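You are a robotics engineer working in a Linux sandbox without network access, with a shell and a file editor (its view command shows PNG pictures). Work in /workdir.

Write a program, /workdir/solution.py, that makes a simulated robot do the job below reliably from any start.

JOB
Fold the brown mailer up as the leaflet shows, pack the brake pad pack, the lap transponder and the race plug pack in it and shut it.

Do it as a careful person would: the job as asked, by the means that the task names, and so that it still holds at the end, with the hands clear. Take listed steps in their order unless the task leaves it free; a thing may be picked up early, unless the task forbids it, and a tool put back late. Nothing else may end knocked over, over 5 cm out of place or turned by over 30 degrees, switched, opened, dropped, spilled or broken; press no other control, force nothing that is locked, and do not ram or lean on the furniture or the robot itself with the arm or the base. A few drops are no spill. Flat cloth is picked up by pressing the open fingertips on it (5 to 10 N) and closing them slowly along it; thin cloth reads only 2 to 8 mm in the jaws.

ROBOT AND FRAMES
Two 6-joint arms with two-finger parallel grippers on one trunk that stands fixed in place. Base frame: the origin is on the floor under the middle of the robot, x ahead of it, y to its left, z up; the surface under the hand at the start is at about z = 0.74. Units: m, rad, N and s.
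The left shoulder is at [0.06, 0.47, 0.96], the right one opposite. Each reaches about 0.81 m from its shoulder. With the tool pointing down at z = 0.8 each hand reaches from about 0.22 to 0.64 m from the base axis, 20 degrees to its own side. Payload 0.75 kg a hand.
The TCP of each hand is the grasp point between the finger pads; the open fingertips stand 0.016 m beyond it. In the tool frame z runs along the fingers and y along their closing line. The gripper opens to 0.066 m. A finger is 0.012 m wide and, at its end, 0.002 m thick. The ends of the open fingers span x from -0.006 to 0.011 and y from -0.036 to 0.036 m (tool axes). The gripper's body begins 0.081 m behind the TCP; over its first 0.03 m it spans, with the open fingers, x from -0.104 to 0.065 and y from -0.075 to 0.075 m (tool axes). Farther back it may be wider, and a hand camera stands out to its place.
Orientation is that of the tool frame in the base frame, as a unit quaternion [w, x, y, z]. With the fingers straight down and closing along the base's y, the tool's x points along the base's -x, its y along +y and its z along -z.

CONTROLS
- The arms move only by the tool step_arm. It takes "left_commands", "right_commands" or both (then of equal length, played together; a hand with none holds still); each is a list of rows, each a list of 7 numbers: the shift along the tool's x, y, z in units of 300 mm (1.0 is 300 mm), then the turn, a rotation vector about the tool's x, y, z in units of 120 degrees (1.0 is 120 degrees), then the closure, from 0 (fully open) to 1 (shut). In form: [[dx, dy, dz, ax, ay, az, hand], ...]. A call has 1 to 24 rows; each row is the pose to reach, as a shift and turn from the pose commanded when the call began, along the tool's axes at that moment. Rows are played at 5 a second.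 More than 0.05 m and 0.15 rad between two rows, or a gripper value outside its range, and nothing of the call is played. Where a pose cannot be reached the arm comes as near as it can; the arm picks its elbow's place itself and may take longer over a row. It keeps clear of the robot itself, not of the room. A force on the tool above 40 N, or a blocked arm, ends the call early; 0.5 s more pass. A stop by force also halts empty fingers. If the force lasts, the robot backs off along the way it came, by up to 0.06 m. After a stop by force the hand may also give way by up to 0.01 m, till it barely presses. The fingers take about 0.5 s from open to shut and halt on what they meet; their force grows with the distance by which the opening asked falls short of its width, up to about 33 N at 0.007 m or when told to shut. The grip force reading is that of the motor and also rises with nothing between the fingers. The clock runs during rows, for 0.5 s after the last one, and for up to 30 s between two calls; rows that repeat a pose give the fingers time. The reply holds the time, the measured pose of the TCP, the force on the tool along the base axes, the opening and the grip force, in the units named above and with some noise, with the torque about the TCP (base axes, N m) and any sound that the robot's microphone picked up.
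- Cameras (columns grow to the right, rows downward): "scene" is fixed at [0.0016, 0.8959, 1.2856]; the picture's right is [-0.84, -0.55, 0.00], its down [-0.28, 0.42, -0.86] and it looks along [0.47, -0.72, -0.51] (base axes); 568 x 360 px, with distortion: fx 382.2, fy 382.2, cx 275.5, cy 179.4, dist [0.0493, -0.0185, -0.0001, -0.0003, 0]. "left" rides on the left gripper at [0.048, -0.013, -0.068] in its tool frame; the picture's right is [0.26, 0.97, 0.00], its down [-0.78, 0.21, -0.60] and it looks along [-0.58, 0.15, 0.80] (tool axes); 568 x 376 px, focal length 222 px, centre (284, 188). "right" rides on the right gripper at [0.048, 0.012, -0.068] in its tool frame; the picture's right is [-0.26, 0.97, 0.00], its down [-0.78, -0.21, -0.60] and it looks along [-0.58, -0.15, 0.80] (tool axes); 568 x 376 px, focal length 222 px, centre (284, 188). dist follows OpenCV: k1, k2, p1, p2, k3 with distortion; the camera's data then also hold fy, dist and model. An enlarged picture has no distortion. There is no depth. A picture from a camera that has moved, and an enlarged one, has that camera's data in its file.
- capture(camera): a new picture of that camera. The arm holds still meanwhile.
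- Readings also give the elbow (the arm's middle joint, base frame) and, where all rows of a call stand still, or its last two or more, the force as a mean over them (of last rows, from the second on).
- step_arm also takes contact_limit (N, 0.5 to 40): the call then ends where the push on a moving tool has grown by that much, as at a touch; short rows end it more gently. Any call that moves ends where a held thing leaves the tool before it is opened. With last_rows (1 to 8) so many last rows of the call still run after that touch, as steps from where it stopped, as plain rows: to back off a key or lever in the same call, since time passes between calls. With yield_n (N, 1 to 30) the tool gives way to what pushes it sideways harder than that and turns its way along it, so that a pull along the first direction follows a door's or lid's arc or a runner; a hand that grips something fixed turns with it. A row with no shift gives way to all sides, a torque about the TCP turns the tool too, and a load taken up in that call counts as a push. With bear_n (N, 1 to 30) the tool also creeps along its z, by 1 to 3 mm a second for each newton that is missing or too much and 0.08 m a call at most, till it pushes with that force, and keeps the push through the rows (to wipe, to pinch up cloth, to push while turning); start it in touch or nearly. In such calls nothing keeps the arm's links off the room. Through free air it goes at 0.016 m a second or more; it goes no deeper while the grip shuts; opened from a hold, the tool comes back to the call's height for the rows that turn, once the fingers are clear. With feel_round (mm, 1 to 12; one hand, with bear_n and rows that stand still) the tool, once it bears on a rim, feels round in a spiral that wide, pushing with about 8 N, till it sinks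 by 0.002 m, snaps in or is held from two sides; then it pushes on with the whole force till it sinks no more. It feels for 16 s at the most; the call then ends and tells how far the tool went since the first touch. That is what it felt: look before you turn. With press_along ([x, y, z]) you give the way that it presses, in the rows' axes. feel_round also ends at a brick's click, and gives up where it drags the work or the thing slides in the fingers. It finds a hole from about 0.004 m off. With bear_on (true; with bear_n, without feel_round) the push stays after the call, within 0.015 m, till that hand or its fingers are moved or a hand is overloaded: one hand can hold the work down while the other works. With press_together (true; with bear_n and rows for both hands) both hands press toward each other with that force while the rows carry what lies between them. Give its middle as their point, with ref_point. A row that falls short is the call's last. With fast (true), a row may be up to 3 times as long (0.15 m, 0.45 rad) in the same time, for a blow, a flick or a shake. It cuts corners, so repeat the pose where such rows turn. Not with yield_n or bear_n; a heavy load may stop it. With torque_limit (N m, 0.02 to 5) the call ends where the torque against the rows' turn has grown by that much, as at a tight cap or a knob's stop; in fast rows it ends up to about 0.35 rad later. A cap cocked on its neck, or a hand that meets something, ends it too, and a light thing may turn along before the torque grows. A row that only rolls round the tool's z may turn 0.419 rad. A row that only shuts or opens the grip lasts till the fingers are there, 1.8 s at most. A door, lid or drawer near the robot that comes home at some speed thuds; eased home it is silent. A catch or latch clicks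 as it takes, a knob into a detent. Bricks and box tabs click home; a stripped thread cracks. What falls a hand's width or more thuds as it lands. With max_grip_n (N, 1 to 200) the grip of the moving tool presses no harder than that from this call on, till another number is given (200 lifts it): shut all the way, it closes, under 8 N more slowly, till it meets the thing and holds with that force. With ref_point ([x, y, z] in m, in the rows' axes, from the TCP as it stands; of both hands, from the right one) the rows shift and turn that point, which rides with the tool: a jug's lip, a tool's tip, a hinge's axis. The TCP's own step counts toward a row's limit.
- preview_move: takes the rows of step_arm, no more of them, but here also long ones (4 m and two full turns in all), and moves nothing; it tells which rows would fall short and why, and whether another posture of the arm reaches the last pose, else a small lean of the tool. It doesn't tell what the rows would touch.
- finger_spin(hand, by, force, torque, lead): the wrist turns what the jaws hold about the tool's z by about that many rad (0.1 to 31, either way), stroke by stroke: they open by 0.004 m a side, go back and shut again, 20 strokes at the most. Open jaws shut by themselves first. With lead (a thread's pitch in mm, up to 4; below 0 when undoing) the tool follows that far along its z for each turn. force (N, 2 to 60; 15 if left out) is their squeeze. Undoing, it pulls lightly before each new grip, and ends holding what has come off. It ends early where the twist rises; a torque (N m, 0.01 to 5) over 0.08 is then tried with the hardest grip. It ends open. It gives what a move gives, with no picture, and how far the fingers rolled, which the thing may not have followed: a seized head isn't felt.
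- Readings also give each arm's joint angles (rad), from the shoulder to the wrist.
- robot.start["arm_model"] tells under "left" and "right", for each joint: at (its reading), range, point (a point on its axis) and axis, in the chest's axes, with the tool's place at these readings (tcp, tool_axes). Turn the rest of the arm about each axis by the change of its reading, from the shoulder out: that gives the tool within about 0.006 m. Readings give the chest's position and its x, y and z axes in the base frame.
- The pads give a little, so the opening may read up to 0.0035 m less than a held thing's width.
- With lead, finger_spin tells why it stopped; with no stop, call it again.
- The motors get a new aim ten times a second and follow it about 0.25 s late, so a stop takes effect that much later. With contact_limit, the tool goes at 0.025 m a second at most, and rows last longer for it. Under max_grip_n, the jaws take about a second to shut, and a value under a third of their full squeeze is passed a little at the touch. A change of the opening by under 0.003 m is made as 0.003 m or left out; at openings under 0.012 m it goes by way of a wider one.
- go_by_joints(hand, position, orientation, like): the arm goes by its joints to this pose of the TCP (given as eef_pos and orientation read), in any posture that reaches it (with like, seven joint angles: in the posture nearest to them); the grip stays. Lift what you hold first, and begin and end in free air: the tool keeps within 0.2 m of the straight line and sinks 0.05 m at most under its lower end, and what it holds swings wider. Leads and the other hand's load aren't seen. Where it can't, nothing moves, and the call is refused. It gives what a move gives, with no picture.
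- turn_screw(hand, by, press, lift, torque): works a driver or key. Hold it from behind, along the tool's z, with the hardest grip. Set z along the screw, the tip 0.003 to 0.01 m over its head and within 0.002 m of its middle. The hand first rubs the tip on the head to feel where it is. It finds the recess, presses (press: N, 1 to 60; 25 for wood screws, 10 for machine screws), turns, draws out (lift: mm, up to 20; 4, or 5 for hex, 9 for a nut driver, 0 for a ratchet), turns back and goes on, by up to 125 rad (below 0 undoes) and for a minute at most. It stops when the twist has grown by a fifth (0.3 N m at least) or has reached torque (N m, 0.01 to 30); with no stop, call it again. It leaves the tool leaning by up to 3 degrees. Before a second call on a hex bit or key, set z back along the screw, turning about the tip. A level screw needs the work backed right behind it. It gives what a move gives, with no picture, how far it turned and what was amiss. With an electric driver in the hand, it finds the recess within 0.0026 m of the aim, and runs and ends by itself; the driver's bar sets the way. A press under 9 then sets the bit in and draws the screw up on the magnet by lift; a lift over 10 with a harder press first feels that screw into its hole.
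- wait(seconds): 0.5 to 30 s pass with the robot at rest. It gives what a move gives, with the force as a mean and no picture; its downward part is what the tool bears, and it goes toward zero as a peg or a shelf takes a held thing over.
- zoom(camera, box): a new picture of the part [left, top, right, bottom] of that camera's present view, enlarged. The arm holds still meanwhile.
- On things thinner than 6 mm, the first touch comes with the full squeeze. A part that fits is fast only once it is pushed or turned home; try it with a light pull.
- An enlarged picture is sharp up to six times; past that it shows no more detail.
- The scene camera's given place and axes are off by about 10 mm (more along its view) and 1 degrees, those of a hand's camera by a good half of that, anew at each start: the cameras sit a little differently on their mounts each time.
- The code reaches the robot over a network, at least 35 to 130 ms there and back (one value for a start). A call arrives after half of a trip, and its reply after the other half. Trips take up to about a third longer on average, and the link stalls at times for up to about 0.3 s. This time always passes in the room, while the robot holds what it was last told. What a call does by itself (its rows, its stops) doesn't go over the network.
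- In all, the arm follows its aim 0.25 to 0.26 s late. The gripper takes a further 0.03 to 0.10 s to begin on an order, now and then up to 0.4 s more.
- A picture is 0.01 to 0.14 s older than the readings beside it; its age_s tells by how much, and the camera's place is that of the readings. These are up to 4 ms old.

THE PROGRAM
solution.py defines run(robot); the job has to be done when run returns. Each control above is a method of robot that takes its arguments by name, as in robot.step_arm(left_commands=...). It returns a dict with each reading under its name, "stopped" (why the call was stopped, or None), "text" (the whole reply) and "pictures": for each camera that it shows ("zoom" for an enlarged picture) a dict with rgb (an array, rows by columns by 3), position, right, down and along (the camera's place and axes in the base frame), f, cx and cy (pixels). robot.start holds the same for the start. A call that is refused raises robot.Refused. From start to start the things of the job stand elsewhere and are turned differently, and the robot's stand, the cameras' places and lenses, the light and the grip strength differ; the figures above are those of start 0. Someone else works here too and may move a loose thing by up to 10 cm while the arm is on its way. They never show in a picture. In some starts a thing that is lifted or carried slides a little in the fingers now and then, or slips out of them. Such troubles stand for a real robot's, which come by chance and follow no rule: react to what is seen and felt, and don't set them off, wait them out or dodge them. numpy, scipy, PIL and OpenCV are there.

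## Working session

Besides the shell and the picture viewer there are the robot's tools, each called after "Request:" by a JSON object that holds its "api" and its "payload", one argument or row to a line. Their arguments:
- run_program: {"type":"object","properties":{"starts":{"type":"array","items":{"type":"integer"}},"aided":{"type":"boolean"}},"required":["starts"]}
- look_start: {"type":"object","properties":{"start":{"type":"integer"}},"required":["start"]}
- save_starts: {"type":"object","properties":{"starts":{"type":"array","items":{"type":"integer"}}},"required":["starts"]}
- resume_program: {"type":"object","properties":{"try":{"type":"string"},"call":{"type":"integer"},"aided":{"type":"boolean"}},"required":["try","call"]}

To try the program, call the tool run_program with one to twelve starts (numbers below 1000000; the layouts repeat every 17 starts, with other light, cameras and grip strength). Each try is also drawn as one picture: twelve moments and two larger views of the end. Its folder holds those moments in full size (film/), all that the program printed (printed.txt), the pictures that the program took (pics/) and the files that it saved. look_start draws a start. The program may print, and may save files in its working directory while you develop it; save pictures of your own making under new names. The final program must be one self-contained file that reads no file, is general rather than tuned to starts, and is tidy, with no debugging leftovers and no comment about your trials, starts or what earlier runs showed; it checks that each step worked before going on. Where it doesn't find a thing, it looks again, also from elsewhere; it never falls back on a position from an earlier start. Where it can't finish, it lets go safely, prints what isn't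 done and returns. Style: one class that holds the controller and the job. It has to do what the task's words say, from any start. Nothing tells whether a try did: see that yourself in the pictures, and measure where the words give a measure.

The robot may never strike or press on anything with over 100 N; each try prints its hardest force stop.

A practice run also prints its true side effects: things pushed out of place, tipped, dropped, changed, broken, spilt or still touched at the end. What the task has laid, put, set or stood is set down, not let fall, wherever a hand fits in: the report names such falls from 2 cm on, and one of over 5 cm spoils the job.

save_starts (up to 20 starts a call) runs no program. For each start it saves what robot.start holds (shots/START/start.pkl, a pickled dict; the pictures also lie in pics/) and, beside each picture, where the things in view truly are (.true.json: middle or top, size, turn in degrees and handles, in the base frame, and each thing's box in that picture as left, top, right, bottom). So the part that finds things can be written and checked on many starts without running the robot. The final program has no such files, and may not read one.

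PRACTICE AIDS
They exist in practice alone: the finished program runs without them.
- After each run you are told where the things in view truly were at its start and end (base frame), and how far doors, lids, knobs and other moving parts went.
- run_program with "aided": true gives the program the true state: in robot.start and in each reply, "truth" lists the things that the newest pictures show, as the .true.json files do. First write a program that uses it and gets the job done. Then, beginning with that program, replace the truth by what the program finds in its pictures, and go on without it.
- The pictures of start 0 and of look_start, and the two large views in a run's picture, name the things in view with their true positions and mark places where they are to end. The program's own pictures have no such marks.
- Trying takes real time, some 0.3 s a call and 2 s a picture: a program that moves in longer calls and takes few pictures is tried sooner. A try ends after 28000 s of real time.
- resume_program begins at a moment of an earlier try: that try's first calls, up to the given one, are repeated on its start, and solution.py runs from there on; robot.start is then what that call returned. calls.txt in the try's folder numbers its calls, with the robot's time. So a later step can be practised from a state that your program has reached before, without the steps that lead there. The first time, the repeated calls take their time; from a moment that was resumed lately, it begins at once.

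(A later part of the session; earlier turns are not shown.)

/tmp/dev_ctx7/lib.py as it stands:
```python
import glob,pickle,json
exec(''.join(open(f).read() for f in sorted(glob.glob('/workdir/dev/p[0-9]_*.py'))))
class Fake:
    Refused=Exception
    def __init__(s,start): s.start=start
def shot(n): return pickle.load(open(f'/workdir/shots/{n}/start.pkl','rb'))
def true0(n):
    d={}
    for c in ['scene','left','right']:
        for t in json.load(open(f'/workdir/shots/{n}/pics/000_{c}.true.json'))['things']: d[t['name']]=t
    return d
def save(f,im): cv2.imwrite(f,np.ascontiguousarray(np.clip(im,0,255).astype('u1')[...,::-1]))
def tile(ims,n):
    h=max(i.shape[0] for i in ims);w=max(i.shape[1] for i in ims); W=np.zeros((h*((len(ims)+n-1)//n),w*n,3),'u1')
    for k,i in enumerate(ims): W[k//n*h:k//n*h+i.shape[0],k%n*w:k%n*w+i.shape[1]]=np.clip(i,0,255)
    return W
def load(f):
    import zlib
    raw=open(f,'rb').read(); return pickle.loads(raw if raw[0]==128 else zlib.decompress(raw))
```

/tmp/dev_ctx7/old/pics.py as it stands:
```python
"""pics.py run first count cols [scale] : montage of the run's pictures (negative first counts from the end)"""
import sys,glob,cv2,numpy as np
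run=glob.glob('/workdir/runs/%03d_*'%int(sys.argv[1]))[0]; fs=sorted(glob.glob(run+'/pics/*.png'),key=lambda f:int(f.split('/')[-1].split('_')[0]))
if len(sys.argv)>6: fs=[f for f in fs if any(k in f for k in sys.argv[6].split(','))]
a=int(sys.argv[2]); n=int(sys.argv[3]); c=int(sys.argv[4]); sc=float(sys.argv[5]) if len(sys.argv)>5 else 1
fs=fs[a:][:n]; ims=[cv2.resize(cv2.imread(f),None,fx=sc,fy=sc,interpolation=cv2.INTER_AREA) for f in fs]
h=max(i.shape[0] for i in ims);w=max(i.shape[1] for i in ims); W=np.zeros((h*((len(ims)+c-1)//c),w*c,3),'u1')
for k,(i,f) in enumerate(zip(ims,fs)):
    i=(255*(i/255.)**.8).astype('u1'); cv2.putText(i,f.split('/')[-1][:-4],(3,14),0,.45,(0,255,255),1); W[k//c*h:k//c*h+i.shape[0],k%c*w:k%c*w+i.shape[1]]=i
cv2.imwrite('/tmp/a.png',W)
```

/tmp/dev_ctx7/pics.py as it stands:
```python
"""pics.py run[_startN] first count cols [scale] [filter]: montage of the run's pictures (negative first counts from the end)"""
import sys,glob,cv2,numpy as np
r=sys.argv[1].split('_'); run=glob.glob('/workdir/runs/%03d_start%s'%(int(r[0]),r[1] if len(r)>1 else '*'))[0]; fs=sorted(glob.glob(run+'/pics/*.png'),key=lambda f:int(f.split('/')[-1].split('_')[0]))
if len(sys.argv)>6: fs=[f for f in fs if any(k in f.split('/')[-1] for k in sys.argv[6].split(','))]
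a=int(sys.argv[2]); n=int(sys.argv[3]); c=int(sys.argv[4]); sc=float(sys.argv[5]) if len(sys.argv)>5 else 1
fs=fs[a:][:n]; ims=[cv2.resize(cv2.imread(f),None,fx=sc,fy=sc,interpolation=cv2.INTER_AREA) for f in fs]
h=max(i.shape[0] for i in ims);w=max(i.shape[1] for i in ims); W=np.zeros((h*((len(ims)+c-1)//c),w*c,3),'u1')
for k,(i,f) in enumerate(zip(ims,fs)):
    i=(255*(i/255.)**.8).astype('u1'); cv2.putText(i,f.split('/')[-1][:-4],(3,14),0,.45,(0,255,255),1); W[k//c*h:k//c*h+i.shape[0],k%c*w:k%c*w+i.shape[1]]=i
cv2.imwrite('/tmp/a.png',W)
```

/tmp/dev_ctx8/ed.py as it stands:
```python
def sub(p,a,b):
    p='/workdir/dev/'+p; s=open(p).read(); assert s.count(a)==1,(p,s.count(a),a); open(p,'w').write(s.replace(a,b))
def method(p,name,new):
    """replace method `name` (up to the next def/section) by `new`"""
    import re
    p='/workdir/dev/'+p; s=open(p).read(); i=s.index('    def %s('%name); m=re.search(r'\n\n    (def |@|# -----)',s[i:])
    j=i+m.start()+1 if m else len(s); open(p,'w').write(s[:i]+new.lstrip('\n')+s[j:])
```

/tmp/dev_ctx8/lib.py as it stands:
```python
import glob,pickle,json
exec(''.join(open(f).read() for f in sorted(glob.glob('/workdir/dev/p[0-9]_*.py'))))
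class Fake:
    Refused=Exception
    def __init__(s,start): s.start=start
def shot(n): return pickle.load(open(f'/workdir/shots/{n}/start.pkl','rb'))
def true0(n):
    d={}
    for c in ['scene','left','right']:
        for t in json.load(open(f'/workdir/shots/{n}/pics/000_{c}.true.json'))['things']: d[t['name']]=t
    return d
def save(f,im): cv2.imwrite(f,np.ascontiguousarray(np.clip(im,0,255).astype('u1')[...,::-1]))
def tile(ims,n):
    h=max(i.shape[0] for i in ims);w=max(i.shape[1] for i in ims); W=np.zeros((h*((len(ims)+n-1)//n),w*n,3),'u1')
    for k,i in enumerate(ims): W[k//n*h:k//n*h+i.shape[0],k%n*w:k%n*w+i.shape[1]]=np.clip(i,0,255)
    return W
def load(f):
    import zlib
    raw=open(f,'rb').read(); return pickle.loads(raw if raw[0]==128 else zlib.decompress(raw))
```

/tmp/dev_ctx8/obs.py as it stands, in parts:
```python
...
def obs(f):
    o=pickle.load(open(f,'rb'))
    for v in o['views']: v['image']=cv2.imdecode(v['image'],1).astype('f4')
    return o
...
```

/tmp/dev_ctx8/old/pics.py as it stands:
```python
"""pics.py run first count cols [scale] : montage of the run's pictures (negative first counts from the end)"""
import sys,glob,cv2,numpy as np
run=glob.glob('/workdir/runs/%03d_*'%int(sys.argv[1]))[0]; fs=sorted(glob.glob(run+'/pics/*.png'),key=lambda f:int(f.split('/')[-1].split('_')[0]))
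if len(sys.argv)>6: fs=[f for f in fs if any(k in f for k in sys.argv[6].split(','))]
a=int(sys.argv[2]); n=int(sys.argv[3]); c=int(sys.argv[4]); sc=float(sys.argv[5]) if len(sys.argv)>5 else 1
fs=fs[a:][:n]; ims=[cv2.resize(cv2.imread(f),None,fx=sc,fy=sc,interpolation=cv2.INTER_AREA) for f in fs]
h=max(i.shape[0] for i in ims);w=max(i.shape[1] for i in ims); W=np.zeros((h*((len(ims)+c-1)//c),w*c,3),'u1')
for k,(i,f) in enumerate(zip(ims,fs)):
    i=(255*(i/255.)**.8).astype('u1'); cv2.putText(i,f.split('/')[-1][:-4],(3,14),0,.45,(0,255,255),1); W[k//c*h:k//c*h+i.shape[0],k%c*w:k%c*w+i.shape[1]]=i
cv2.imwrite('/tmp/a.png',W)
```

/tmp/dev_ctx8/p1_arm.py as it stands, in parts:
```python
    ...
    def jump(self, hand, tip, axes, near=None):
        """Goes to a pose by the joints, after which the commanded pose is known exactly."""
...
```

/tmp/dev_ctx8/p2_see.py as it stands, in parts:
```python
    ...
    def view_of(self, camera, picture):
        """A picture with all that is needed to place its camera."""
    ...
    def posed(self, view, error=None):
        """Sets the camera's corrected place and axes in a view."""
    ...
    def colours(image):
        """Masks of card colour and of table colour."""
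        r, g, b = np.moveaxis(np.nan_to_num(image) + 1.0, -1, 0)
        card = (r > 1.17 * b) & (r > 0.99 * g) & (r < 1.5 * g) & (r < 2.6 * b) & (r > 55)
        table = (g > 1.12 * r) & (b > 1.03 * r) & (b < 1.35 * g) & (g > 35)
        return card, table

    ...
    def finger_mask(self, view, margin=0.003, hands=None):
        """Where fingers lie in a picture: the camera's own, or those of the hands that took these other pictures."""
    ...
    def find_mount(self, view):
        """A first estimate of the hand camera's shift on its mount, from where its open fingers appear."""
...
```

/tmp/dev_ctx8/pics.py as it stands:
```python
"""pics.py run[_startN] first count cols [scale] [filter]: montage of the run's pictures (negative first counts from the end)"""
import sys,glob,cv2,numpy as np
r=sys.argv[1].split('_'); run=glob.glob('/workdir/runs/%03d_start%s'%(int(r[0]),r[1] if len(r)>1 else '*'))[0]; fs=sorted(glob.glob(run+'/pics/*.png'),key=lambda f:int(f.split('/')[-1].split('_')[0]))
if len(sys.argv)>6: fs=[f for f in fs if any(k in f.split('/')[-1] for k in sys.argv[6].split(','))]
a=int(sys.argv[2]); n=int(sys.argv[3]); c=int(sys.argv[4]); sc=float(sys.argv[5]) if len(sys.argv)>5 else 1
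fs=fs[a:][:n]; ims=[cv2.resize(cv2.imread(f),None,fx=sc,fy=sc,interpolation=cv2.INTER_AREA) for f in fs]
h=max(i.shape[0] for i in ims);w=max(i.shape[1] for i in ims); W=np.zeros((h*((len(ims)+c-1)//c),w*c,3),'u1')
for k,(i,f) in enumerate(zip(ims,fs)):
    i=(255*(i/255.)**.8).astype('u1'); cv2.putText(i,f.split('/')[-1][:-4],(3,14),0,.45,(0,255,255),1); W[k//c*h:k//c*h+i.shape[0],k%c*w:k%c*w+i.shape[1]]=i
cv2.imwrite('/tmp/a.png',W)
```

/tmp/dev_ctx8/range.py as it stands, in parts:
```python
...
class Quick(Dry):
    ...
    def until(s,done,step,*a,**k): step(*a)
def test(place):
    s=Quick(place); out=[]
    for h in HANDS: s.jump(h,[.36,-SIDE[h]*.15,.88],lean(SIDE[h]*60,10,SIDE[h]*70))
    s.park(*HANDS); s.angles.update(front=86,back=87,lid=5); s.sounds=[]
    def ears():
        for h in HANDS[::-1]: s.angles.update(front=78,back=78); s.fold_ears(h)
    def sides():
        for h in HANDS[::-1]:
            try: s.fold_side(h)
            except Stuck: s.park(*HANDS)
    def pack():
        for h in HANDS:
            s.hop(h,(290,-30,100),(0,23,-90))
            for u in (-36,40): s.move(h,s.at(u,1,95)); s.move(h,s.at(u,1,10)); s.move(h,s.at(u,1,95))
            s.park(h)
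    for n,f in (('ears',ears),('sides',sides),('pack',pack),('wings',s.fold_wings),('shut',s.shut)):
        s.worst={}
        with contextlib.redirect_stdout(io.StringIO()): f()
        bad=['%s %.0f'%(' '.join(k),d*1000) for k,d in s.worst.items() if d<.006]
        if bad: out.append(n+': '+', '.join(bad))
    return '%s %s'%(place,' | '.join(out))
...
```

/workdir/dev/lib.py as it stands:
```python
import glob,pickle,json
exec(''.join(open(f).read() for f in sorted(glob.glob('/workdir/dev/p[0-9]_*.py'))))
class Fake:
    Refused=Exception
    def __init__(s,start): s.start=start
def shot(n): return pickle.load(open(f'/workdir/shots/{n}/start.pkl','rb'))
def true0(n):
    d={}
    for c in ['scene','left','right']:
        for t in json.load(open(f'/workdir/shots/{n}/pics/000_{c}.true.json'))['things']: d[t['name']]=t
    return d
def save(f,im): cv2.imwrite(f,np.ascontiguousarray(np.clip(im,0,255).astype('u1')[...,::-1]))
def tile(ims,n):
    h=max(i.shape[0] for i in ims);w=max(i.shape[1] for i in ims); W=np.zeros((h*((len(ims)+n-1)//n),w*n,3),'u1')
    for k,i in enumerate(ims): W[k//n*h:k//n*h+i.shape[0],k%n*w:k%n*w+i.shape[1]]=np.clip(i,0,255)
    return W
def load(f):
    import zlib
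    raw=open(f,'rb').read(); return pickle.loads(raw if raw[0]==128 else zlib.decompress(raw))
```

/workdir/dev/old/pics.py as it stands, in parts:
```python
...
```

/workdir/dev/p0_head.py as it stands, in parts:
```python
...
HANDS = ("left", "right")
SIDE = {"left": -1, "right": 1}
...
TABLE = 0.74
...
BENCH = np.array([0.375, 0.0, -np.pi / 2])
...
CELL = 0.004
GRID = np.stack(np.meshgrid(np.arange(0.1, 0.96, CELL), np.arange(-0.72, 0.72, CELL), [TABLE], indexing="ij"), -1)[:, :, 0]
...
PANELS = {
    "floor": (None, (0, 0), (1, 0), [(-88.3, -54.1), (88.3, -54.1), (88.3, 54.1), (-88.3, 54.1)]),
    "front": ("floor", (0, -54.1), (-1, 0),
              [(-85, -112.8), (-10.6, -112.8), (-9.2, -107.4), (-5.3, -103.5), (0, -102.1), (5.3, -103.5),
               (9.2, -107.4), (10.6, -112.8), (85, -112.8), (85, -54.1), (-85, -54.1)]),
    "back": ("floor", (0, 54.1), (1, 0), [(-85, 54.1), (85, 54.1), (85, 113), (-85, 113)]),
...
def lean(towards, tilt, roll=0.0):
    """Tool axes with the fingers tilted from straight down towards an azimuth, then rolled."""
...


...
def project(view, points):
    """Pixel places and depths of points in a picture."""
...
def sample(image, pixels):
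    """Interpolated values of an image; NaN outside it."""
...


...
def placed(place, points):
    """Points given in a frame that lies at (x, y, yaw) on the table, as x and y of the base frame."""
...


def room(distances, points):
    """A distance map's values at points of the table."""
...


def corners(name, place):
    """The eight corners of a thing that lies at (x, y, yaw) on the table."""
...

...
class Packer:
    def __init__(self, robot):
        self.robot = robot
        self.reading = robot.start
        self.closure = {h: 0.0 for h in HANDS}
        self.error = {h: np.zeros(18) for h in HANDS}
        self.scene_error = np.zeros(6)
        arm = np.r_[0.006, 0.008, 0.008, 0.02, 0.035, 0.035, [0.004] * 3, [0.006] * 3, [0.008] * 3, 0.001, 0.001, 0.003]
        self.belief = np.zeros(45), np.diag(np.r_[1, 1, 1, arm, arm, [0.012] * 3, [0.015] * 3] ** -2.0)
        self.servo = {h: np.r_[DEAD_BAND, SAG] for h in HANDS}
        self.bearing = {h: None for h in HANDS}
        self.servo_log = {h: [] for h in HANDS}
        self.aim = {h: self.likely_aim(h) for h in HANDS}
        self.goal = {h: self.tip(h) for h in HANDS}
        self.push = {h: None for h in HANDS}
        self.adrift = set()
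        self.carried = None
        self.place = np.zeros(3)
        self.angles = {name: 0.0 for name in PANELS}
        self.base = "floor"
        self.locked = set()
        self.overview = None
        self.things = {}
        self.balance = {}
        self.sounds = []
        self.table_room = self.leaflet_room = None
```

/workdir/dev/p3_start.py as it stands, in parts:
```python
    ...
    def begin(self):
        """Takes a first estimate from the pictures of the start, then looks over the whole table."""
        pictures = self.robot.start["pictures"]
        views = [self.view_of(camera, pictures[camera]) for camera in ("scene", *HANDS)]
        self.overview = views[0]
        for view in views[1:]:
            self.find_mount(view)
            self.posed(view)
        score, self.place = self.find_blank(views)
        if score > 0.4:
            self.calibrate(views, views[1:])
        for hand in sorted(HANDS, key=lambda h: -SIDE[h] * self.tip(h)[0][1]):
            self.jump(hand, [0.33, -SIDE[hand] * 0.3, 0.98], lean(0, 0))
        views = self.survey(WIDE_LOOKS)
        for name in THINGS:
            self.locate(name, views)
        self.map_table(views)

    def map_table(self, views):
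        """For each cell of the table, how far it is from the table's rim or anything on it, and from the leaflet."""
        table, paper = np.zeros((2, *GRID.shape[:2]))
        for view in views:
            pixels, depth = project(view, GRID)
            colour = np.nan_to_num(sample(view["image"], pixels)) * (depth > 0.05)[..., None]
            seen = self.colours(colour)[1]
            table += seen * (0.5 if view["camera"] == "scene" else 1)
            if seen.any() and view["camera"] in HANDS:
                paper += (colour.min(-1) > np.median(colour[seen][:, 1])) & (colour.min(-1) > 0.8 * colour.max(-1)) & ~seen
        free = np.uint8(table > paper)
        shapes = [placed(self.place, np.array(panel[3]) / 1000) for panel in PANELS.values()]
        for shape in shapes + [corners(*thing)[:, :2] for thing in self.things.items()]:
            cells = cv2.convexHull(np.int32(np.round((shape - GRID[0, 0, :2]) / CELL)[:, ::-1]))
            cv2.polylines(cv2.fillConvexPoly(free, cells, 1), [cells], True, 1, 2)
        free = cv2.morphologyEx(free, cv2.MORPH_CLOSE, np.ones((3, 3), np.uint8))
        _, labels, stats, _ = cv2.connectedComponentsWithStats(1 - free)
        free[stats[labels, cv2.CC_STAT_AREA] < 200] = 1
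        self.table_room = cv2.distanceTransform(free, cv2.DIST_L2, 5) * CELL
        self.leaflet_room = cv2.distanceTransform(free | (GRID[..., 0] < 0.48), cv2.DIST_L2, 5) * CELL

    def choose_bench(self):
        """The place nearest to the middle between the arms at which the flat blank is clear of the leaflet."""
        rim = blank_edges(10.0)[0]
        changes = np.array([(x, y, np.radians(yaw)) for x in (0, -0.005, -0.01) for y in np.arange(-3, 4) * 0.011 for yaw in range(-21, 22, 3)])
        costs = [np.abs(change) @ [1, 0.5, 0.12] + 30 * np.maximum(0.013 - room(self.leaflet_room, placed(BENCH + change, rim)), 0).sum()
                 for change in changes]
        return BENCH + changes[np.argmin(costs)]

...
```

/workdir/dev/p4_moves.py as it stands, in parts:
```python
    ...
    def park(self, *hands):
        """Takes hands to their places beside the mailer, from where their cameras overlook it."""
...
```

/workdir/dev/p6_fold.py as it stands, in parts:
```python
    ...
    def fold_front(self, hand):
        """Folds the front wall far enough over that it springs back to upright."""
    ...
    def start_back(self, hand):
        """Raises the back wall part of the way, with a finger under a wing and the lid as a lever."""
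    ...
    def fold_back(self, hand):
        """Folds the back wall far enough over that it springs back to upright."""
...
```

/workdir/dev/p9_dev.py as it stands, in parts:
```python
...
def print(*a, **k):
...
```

Request:
{"api": "resume_program", "payload": {
  "try": "060_start8",
  "call": 77,
  "aided": true
}}

```text
start 8: the program ran to its end; ended at 92 s after 13 calls; force stops 0; side effects: post box is still touched; post box back is still touched; picture: runs/061_start8/film.png
truly, at the start (base frame, m): brown mailer middle [0.371, -0.079, 0.741], turned -109.0 degrees; brake pad pack middle [0.504, 0.258, 0.748], turned -168.0 degrees; brown mailer inside top [0.374, -0.08, 0.743], turned -109.0 degrees; lap transponder middle [0.604, -0.308, 0.749], turned -151.0 degrees; race plug pack middle [0.42, -0.351, 0.751], turned 123.0 degrees; brown mailer left front ear middle [0.329, 0.051, 0.741], turned to -0.0 degrees (shut 90.0, open 0.0); brown mailer front wall middle [0.292, -0.051, 0.741], turned to 0.0 degrees (shut 90.0, open 0.0); brown mailer right wall top middle [0.321, -0.221, 0.741], turned to 0.0 degrees (shut 90.0, open 0.0); brown mailer right inner wall middle [0.31, -0.252, 0.741], turned to 0.0 degrees (shut 90.0, open 0.0); brown mailer right outer wall middle [0.332, -0.19, 0.741], turned to -0.0 degrees (shut 90.0, open 0.0); brown mailer left outer wall middle [0.409, 0.033, 0.741], turned to -0.0 degrees (shut 90.0, open 0.0); brown mailer left wall top middle [0.42, 0.064, 0.741], turned to 0.0 degrees (shut 90.0, open 0.0); brown mailer right back ear middle [0.412, -0.208, 0.741], turned to 0.0 degrees (shut 90.0, open 0.0); brown mailer left inner wall middle [0.431, 0.094, 0.741], turned to 0.0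 degrees (shut 90.0, open 0.0); brown mailer right front ear middle [0.257, -0.154, 0.741], turned to -0.0 degrees (shut 90.0, open 0.0); brown mailer right lid wing middle [0.495, -0.227, 0.741], turned to 0.0 degrees (shut 90.0, open 0.0)
truly, at the end (base frame, m): brown mailer middle [0.375, -0.005, 0.742], turned -91.0 degrees; brake pad pack middle [0.534, 0.275, 0.748], turned -168.0 degrees; brown mailer inside top [0.379, -0.005, 0.743], turned -91.0 degrees; lap transponder middle [0.604, -0.308, 0.749], turned -151.0 degrees; race plug pack middle [0.42, -0.351, 0.751], turned 123.0 degrees; brown mailer front wall middle [0.291, -0.004, 0.742], turned to 0.0 degrees (shut 90.0, open 0.0); brown mailer back wall middle [0.458, -0.007, 0.741], turned to -0.0 degrees (shut 90.0, open 0.0); brown mailer lid middle [0.54, -0.008, 0.741], turned to 0.0 degrees (shut 90.0, open 0.0); brown mailer left back ear middle [0.459, 0.102, 0.742], turned to 0.0 degrees (shut 90.0, open 0.0); brown mailer left front ear middle [0.294, 0.105, 0.742], turned to 0.0 degrees (shut 90.0, open 0.0); brown mailer right front ear middle [0.291, -0.112, 0.742], turned to 0.0 degrees (shut 90.0, open 0.0); brown mailer right back ear middle [0.455, -0.115, 0.742], turned to 0.0 degrees (shut 90.0, open 0.0); brown mailer left lid wing middle [0.542, 0.09, 0.742], turned to 0.0 degrees (shut 90.0, open 0.0); brown mailer right lid wing middle [0.539, -0.107, 0.742], turned to 0.0 degrees (shut 90.0, open 0.0); brown mailer left outer wall middle [0.377, 0.113, 0.742], turned to 0.0 degrees (shut 90.0, open 0.0); brown mailer right outer wall middle [0.373, -0.123, 0.742], turned to 0.0 degrees (shut 90.0, open 0.0)
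truly, parts that move: brown mailer left front ear turns from 90 (shut) to 0 (open) degrees: -0 at the start, -0 to -0 on the way, 0 at the end; brown mailer front wall turns from 90 (shut) to 0 (open) degrees: 0 at the start, 0 to 0 on the way, 0 at the end; brown mailer right wall top turns from 90 (shut) to 0 (open) degrees: 0 at the start, -0.1 to 0 on the way, -0 at the end; brown mailer right inner wall turns from 90 (shut) to 0 (open) degrees: 0 at the start, 0 to 0.1 on the way, 0 at the end; brown mailer right outer wall turns from 90 (shut) to 0 (open) degrees: -0 at the start, -0 to -0 on the way, 0 at the end; brown mailer left outer wall turns from 90 (shut) to 0 (open) degrees: -0 at the start, -0 to -0 on the way, 0 at the end; brown mailer left wall top turns from 90 (shut) to 0 (open) degrees: 0 at the start, -0.1 to 0 on the way, -0.1 at the end; brown mailer right back ear turns from 90 (shut) to 0 (open) degrees: 0 at the start, 0 to 0 on the way, 0 at the end
above [  -0.5 -112.2    4.8] [-0.1  0.1 -0.2] [ 3. -2.  2.]
touch [   1.1 -110.6   -5.4] [-0.4  0.9 -0.7] [13. -6.  3.]
half [   1.  -110.7   -5.5] [-0.6  0.9 -0.7] [ 1. -7.  1.]
full [   1.  -110.6   -5.5] [-0.5  0.9 -0.9] [  1. -11.   1.]
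{'left': array([ 0.0007, -0.0137,  0.0122,  0.0287, -0.0009,  0.0012, -0.0011, -0.0008,  0.0002, -0.0064, -0.0027,  0.0015, -0.0017, -0.0011, -0.0017,  0.0021, -0.0001,  0.0008]), 'right': array([-0.0063, -0.0085,  0.0036,  0.0507, -0.0134, -0.0167,  0.0014,  0.0005, -0.0006,  0.0021, -0.001 ,  0.0021,  0.0017, -0.0048,  0.0012,  0.0007,  0.0001, -0.0004])} {'left': array([0.0016, 0.0118, 0.0082, 0.0015, 0.0042, 0.0015, 0.    , 0.0027, 0.0031, 0.01  , 0.0066, 0.    ]), 'right': array([0.002 , 0.011 , 0.0091, 0.0015, 0.0048, 0.0015, 0.    , 0.0026, 0.0031, 0.01  , 0.0081, 0.    ])} [-0.0017  0.0046  0.0102]
```

```bash
cd /workdir; python3 dev/pics.py 61 -8 4 2 1
```

```text
(no output)
```

View /tmp/a.png

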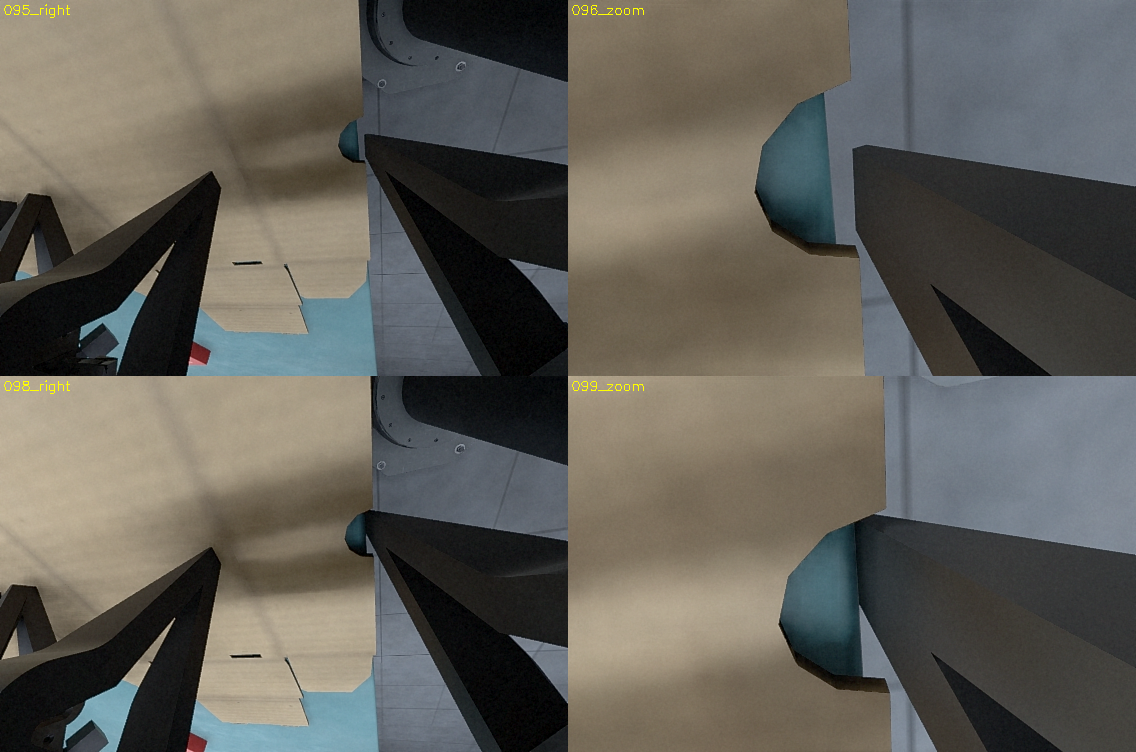

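```bash
cd /workdir; ls shots | tr '\n' ' '; cat > /tmp/rim.py <<'EOF'
exec(open('/workdir/dev/lib.py').read())
import os
for n in sorted(int(x) for x in os.listdir('/workdir/shots')):
    s=Packer(Fake(shot(n))); out=[]
    for c in HANDS:
        v=s.view_of(c,shot(n)['pictures'][c]); s.find_mount(v); s.posed(v); y0=v['at'][1]
        for y in (y0-.12,y0,y0+.12):
            xs=np.arange(.1,.4,.001); P=np.c_[xs,np.full(len(xs),y),np.full(len(xs),TABLE)]
            a,b=s.colours(sample(v['image'],project(v,P)[0])); k=np.flatnonzero(np.convolve(a|b,np.ones(8),'valid')>7)
            if len(k) and b[k[0]+3]: out.append((y,xs[k[0]]))
    print(n,' '.join('%.2f:%.3f'%o for o in sorted(out)))
for d in sorted(glob.glob('/workdir/data/0[56][70]_*')):
    st=load(sorted(glob.glob(d+'/s*.pkl'))[0]); xs=np.arange(.1,.4,.001)
    print(d[-7:],[float(round(xs[np.argmax(room(st['table_room'],np.c_[xs,xs*0+y])>.002)],3)) for y in (-.3,-.15,0,.15,.3)])
EOF
python3 /tmp/rim.py
```

```text
0 1 10 11 12 13 14 15 16 2 3 4 5 6 7 8 9 0 -0.14:0.254 -0.02:0.286 0.41:0.289
1 -0.51:0.255 -0.39:0.287 0.01:0.284 0.13:0.276
2 -0.47:0.304 -0.35:0.335 -0.23:0.367 0.12:0.252
3 -0.55:0.281 -0.43:0.313 0.11:0.255
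4 -0.25:0.224 0.30:0.263
5 -0.26:0.223 -0.14:0.245 0.16:0.239
6 -0.52:0.310 -0.40:0.339 0.04:0.253 0.16:0.251
7 -0.50:0.195 -0.38:0.227 0.07:0.232
8 -0.35:0.270 -0.23:0.271 0.03:0.251 0.15:0.251
9 -0.53:0.234 -0.41:0.266 0.12:0.212
10 -0.26:0.286 0.23:0.230
11 -0.23:0.229 -0.11:0.230 0.01:0.233
12 -0.24:0.235 0.23:0.227
13 -0.52:0.331 -0.40:0.364 0.02:0.212 0.14:0.181
14 -0.32:0.266 -0.20:0.297 -0.05:0.240 0.07:0.209 0.19:0.213
15 -0.39:0.271 -0.27:0.302 0.01:0.213 0.13:0.209
16 -0.24:0.236 -0.12:0.258 0.25:0.227
a/057_0 [0.267, 0.247, 0.1, 0.219, 0.211]
a/057_1 [0.223, 0.155, 0.155, 0.271, 0.291]
a/057_3 [0.231, 0.223, 0.203, 0.243, 0.255]
a/057_4 [0.159, 0.171, 0.159, 0.175, 0.187]
/060_10 [0.223, 0.215, 0.191, 0.207, 0.203]
/060_13 [0.175, 0.163, 0.143, 0.149, 0.195]
a/060_2 [0.179, 0.153, 0.151, 0.159, 0.183]
a/060_7 [0.195, 0.187, 0.187, 0.235, 0.267]
a/060_8 [0.263, 0.229, 0.231, 0.263, 0.263]
a/060_9 [0.203, 0.175, 0.179, 0.223, 0.239]
```

```bash
cd /workdir; cat > /tmp/e1.py <<'EOF'
exec(open('/workdir/dev/ed.py').read())
method('p3_start.py','map_table','''
    def map_table(self, views):
        """Finds the table's rim, and how far each of its cells is from that rim or anything on it, and from the leaflet."""
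        table, paper, close = np.zeros((3, *GRID.shape[:2]))
        for view in views:
            pixels, depth = project(view, GRID)
            colour = np.nan_to_num(sample(view["image"], pixels)) * (depth > 0.05)[..., None]
            seen = self.colours(colour)[1]
            table += seen * (0.5 if view["camera"] == "scene" else 1)
            if seen.any() and view["camera"] in HANDS:
                paper += (colour.min(-1) > np.median(colour[seen][:, 1])) & (colour.min(-1) > 0.8 * colour.max(-1)) & ~seen
                close += (2 * seen - 1) * colour.any(-1) * (sample(np.float32(self.finger_mask(view)), pixels) == 0)
        free = np.uint8(table > paper)
        shapes = [placed(self.place, np.array(panel[3]) / 1000) for panel in PANELS.values()]
        for shape in shapes + [corners(*thing)[:, :2] for thing in self.things.items()]:
            cells = cv2.convexHull(np.int32(np.round((shape - GRID[0, 0, :2]) / CELL)[:, ::-1]))
            cv2.polylines(cv2.fillConvexPoly(free, cells, 1), [cells], True, 1, 2)
        free = cv2.morphologyEx(free, cv2.MORPH_CLOSE, np.ones((3, 3), np.uint8))
        _, labels, stats, _ = cv2.connectedComponentsWithStats(1 - free)
        free[stats[labels, cv2.CC_STAT_AREA] < 200] = 1
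        rim = cv2.convexHull(cv2.findNonZero(cv2.morphologyEx(np.uint8(close > 0), cv2.MORPH_OPEN, np.ones((9, 9), np.uint8))))
        self.table_rim = np.float32(GRID[rim[:, 0, 1], rim[:, 0, 0], :2])
        self.table_room = cv2.distanceTransform(free & cv2.fillConvexPoly(np.zeros_like(free), rim, 1), cv2.DIST_L2, 5) * CELL
        self.leaflet_room = cv2.distanceTransform(free | (GRID[..., 0] < 0.48), cv2.DIST_L2, 5) * CELL

    def inside_rim(self, point):
        return cv2.pointPolygonTest(self.table_rim, (float(point[0]), float(point[1])), True)
''')
sub('p0_head.py','self.table_room = self.leaflet_room = None','self.table_rim = self.table_room = self.leaflet_room = None')
EOF
python3 /tmp/e1.py; cat > /tmp/rim.py <<'EOF'
exec(open('/workdir/dev/obs.py').read())
ims=[]
for d in sorted(glob.glob('/workdir/data/0[56][70]_*')):
    o=obs(sorted(glob.glob(d+'/o*.pkl'))[0]); s=Packer(Fake(shot(0))); s.place=o['place']; s.map_table(o['views']); xs=np.arange(.1,.4,.001)
    print(d[-7:],[float(round(xs[np.argmax([s.inside_rim((x,y))>0 for x in xs])],3)) for y in (-.3,-.15,0,.15,.3)])
    im=np.dstack([np.clip(s.table_room*4000,0,200)+50*(s.table_room>0)]*3).astype('u1').copy(); cv2.polylines(im,[np.int32((s.table_rim-GRID[0,0,:2])/CELL+.5)[:,::-1]],True,(255,0,0)); ims.append(im[::-1,::-1])
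save('/tmp/a.png',tile(ims,3))
EOF
python3 /tmp/rim.py; cat > /tmp/r2.py <<'EOF'
src=open('/workdir/dev/range.py').read(); exec(src[:src.index('def test')])
def test(place):
    s=Quick(place); out=[]
    for h in HANDS: s.jump(h,[.36,-SIDE[h]*.15,.88],lean(SIDE[h]*60,10,SIDE[h]*70))
    for n,f in (('front',lambda:s.fold_front('right')),('back',lambda:s.fold_back('left'))):
        s.worst={}
        with contextlib.redirect_stdout(io.StringIO()): f()
        bad=['%s %.0f'%(' '.join(k),d*1000) for k,d in s.worst.items() if d<.012]
        if bad: out.append(n+': '+', '.join(bad))
    return '%s %s'%(place,' | '.join(out))
for x in (.355,.365,.375,.39,.40,.41,.42,.43): print(test((x,0,-90)))
EOF
python3 /tmp/r2.py
```

```text
a/057_0 [0.27, 0.254, 0.239, 0.225, 0.21]
a/057_1 [0.22, 0.237, 0.255, 0.272, 0.289]
a/057_3 [0.233, 0.237, 0.241, 0.245, 0.252]
a/057_4 [0.15, 0.16, 0.17, 0.182, 0.194]
/060_10 [0.224, 0.219, 0.213, 0.208, 0.203]
/060_13 [0.136, 0.141, 0.146, 0.15, 0.155]
a/060_2 [0.15, 0.156, 0.162, 0.169, 0.186]
a/060_7 [0.181, 0.2, 0.219, 0.238, 0.257]
a/060_8 [0.268, 0.267, 0.265, 0.265, 0.265]
a/060_9 [0.196, 0.206, 0.217, 0.227, 0.237]
(0.355, 0, -90) front: r PLAT -4
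(0.365, 0, -90) front: r PLAT 1
(0.375, 0, -90) front: r PLAT 4
(0.39, 0, -90) back: l UNREACHABLE  -1000
(0.4, 0, -90) back: l UNREACHABLE  -1000
(0.41, 0, -90) back: l UNREACHABLE  -1000
(0.42, 0, -90) back: l UNREACHABLE  -1000
(0.43, 0, -90) back: l UNREACHABLE  -1000
```

View /tmp/a.png

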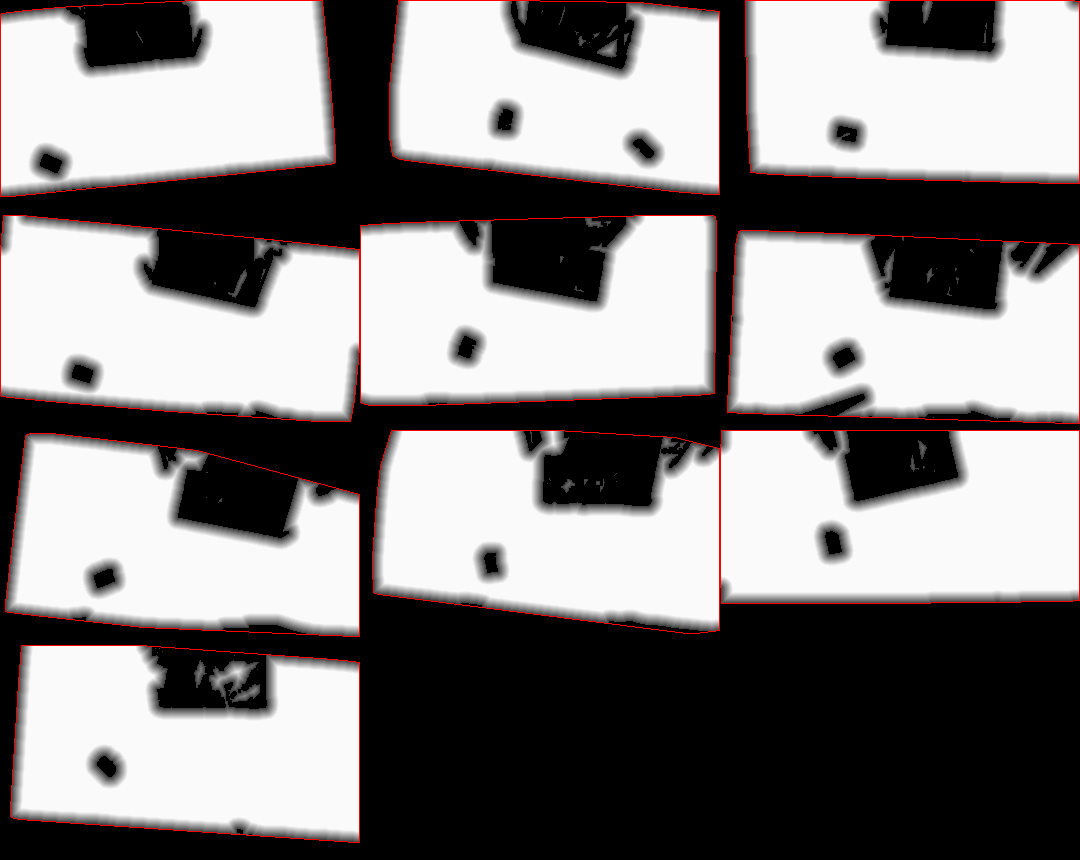

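```bash
cd /workdir; cat > /tmp/r2.py <<'EOF'
src=open('/workdir/dev/range.py').read(); exec(src[:src.index('def test')])
def test(place,h,now):
    s=Quick(place); out=[]
    for k in HANDS: s.jump(k,[.36,-SIDE[k]*.15,.88],lean(SIDE[k]*60,10,SIDE[k]*70))
    s.park(*HANDS); s.angles.update(front=86,back=now[0])
    def fb(): s.angles['back']=now[1]; s.fold_back(h)
    for n,f in (('start',lambda:s.start_back(h)),('back',fb)):
        s.worst={}
        with contextlib.redirect_stdout(io.StringIO()): f()
        out.append(min(s.worst.values())>0)
    return out
for y,yaw,h,now in ((0,-90,'left',(15,33)),(0,-90,'left',(12,30)),(-.015,-90,'left',(15,33)),(.02,-90,'left',(15,33)),(0,-94,'left',(15,33)),(0.02,-80,'left',(15,33))):
    R=np.array([test((x,y,yaw),h,now) for x in np.arange(.372,.412,.003)]); print(y,yaw,now,.369+.003*R.sum(0))
EOF
python3 /tmp/r2.py; python3 - <<'EOF'
exec(open('/workdir/dev/lib.py').read())
for d in sorted(glob.glob('/workdir/data/0[56][70]_*')):
    S=[load(f) for f in sorted(glob.glob(d+'/s*.pkl'),key=lambda f:int(f.split('/s')[-1][:-4]))]
    print(d[-6:],[ ((next((s['place'] for s in S if t(s)),BENCH)-BENCH)*[1000,1000,57.3]).round(0) for t in (lambda s:1,lambda s:s['angles']['front']>80,lambda s:s['angles']['front']>80 and 25<s['angles']['back']<45,lambda s:s['angles']['left wing']>30,lambda s:s['angles']['tuck']>30)])
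EOF
```

```text
0 -90 (15, 33) [0.411 0.384]
0 -90 (12, 30) [0.411 0.378]
-0.015 -90 (15, 33) [0.408 0.378]
0.02 -90 (15, 33) [0.411 0.393]
0 -94 (15, 33) [0.393 0.369]
0.02 -80 (15, 33) [0.411 0.411]
/057_0 [array([2., 0., 1.]), array([ 8., -3.,  2.]), array([11., -3.,  3.]), array([0., 0., 0.]), array([0., 0., 0.])]
/057_1 [array([ 3., -1., -1.]), array([ 8., -3.,  1.]), array([10., -3.,  1.]), array([0., 0., 0.]), array([0., 0., 0.])]
/057_3 [array([-0., -4.,  1.]), array([ 5., -8.,  3.]), array([ 8., -8.,  4.]), array([0., 0., 0.]), array([0., 0., 0.])]
/057_4 [array([-13.,  24.,   0.]), array([-10.,  23.,   1.]), array([-8., 24.,  1.]), array([0., 0., 0.]), array([0., 0., 0.])]
060_10 [array([-11.,  22.,  -1.]), array([-7., 19.,  1.]), array([-5., 20.,  1.]), array([ 6., -1., -2.]), array([ 9., -1., -2.])]
060_13 [array([ 0., 32., 21.]), array([ 6., 31., 23.]), array([ 7., 32., 23.]), array([15., -2.,  1.]), array([18., -2.,  0.])]
/060_2 [array([-11.,  33.,  15.]), array([-4., 32., 18.]), array([-2., 32., 18.]), array([15., -0.,  1.]), array([18.,  1.,  1.])]
/060_7 [array([-0.,  2., -0.]), array([3., 0., 1.]), array([6., 0., 2.]), array([11., -3.,  2.]), array([14., -4.,  2.])]
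/060_8 [array([-2., -0., -0.]), array([0., 0., 0.]), array([0., 0., 0.]), array([0., 0., 0.]), array([0., 0., 0.])]
/060_9 [array([-0.,  0., -0.]), array([ 4., -2.,  1.]), array([ 7., -1.,  2.]), array([20., -3.,  1.]), array([23., -3.,  0.])]
```

```bash
cd /workdir; ls dev; wc -l dev/p*.py
```

```text
ba0.py
base0.py
base1.py
build.py
cal0.py
col0.py
dry.py
e1.py
e10.py
e11.py
e12.py
e13.py
e14.py
e15.py
e16.py
e2.py
e3.py
e4.py
e5.py
e6.py
e7.py
e8.py
e9.py
ed.py
f1.py
f2.py
f3.py
fing0.py
g1.py
g2.py
g3.py
g4.py
g5.py
g6.py
g7.py
g8.py
geo.py
id0.py
id1.py
keep.sh
kin.py
leaf0.py
lib.py
lint.py
obs.py
old
opt.py
ov.py
p0_head.py
p1_arm.py
p2_see.py
p3_a_observe.py
p3_start.py
p4_moves.py
p5_things.py
p6_fold.py
p7_job.py
p9_dev.py
pics.py
range.py
t_items.py
t_obs.py
t_things.py
v_things.py
vis0.py
   344 dev/p0_head.py
   217 dev/p1_arm.py
   225 dev/p2_see.py
   139 dev/p3_a_observe.py
   152 dev/p3_start.py
   168 dev/p4_moves.py
   264 dev/p5_things.py
   398 dev/p6_fold.py
    57 dev/p7_job.py
    70 dev/p9_dev.py
    10 dev/pics.py
  2044 total
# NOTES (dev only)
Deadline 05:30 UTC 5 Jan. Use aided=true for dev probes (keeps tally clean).
```

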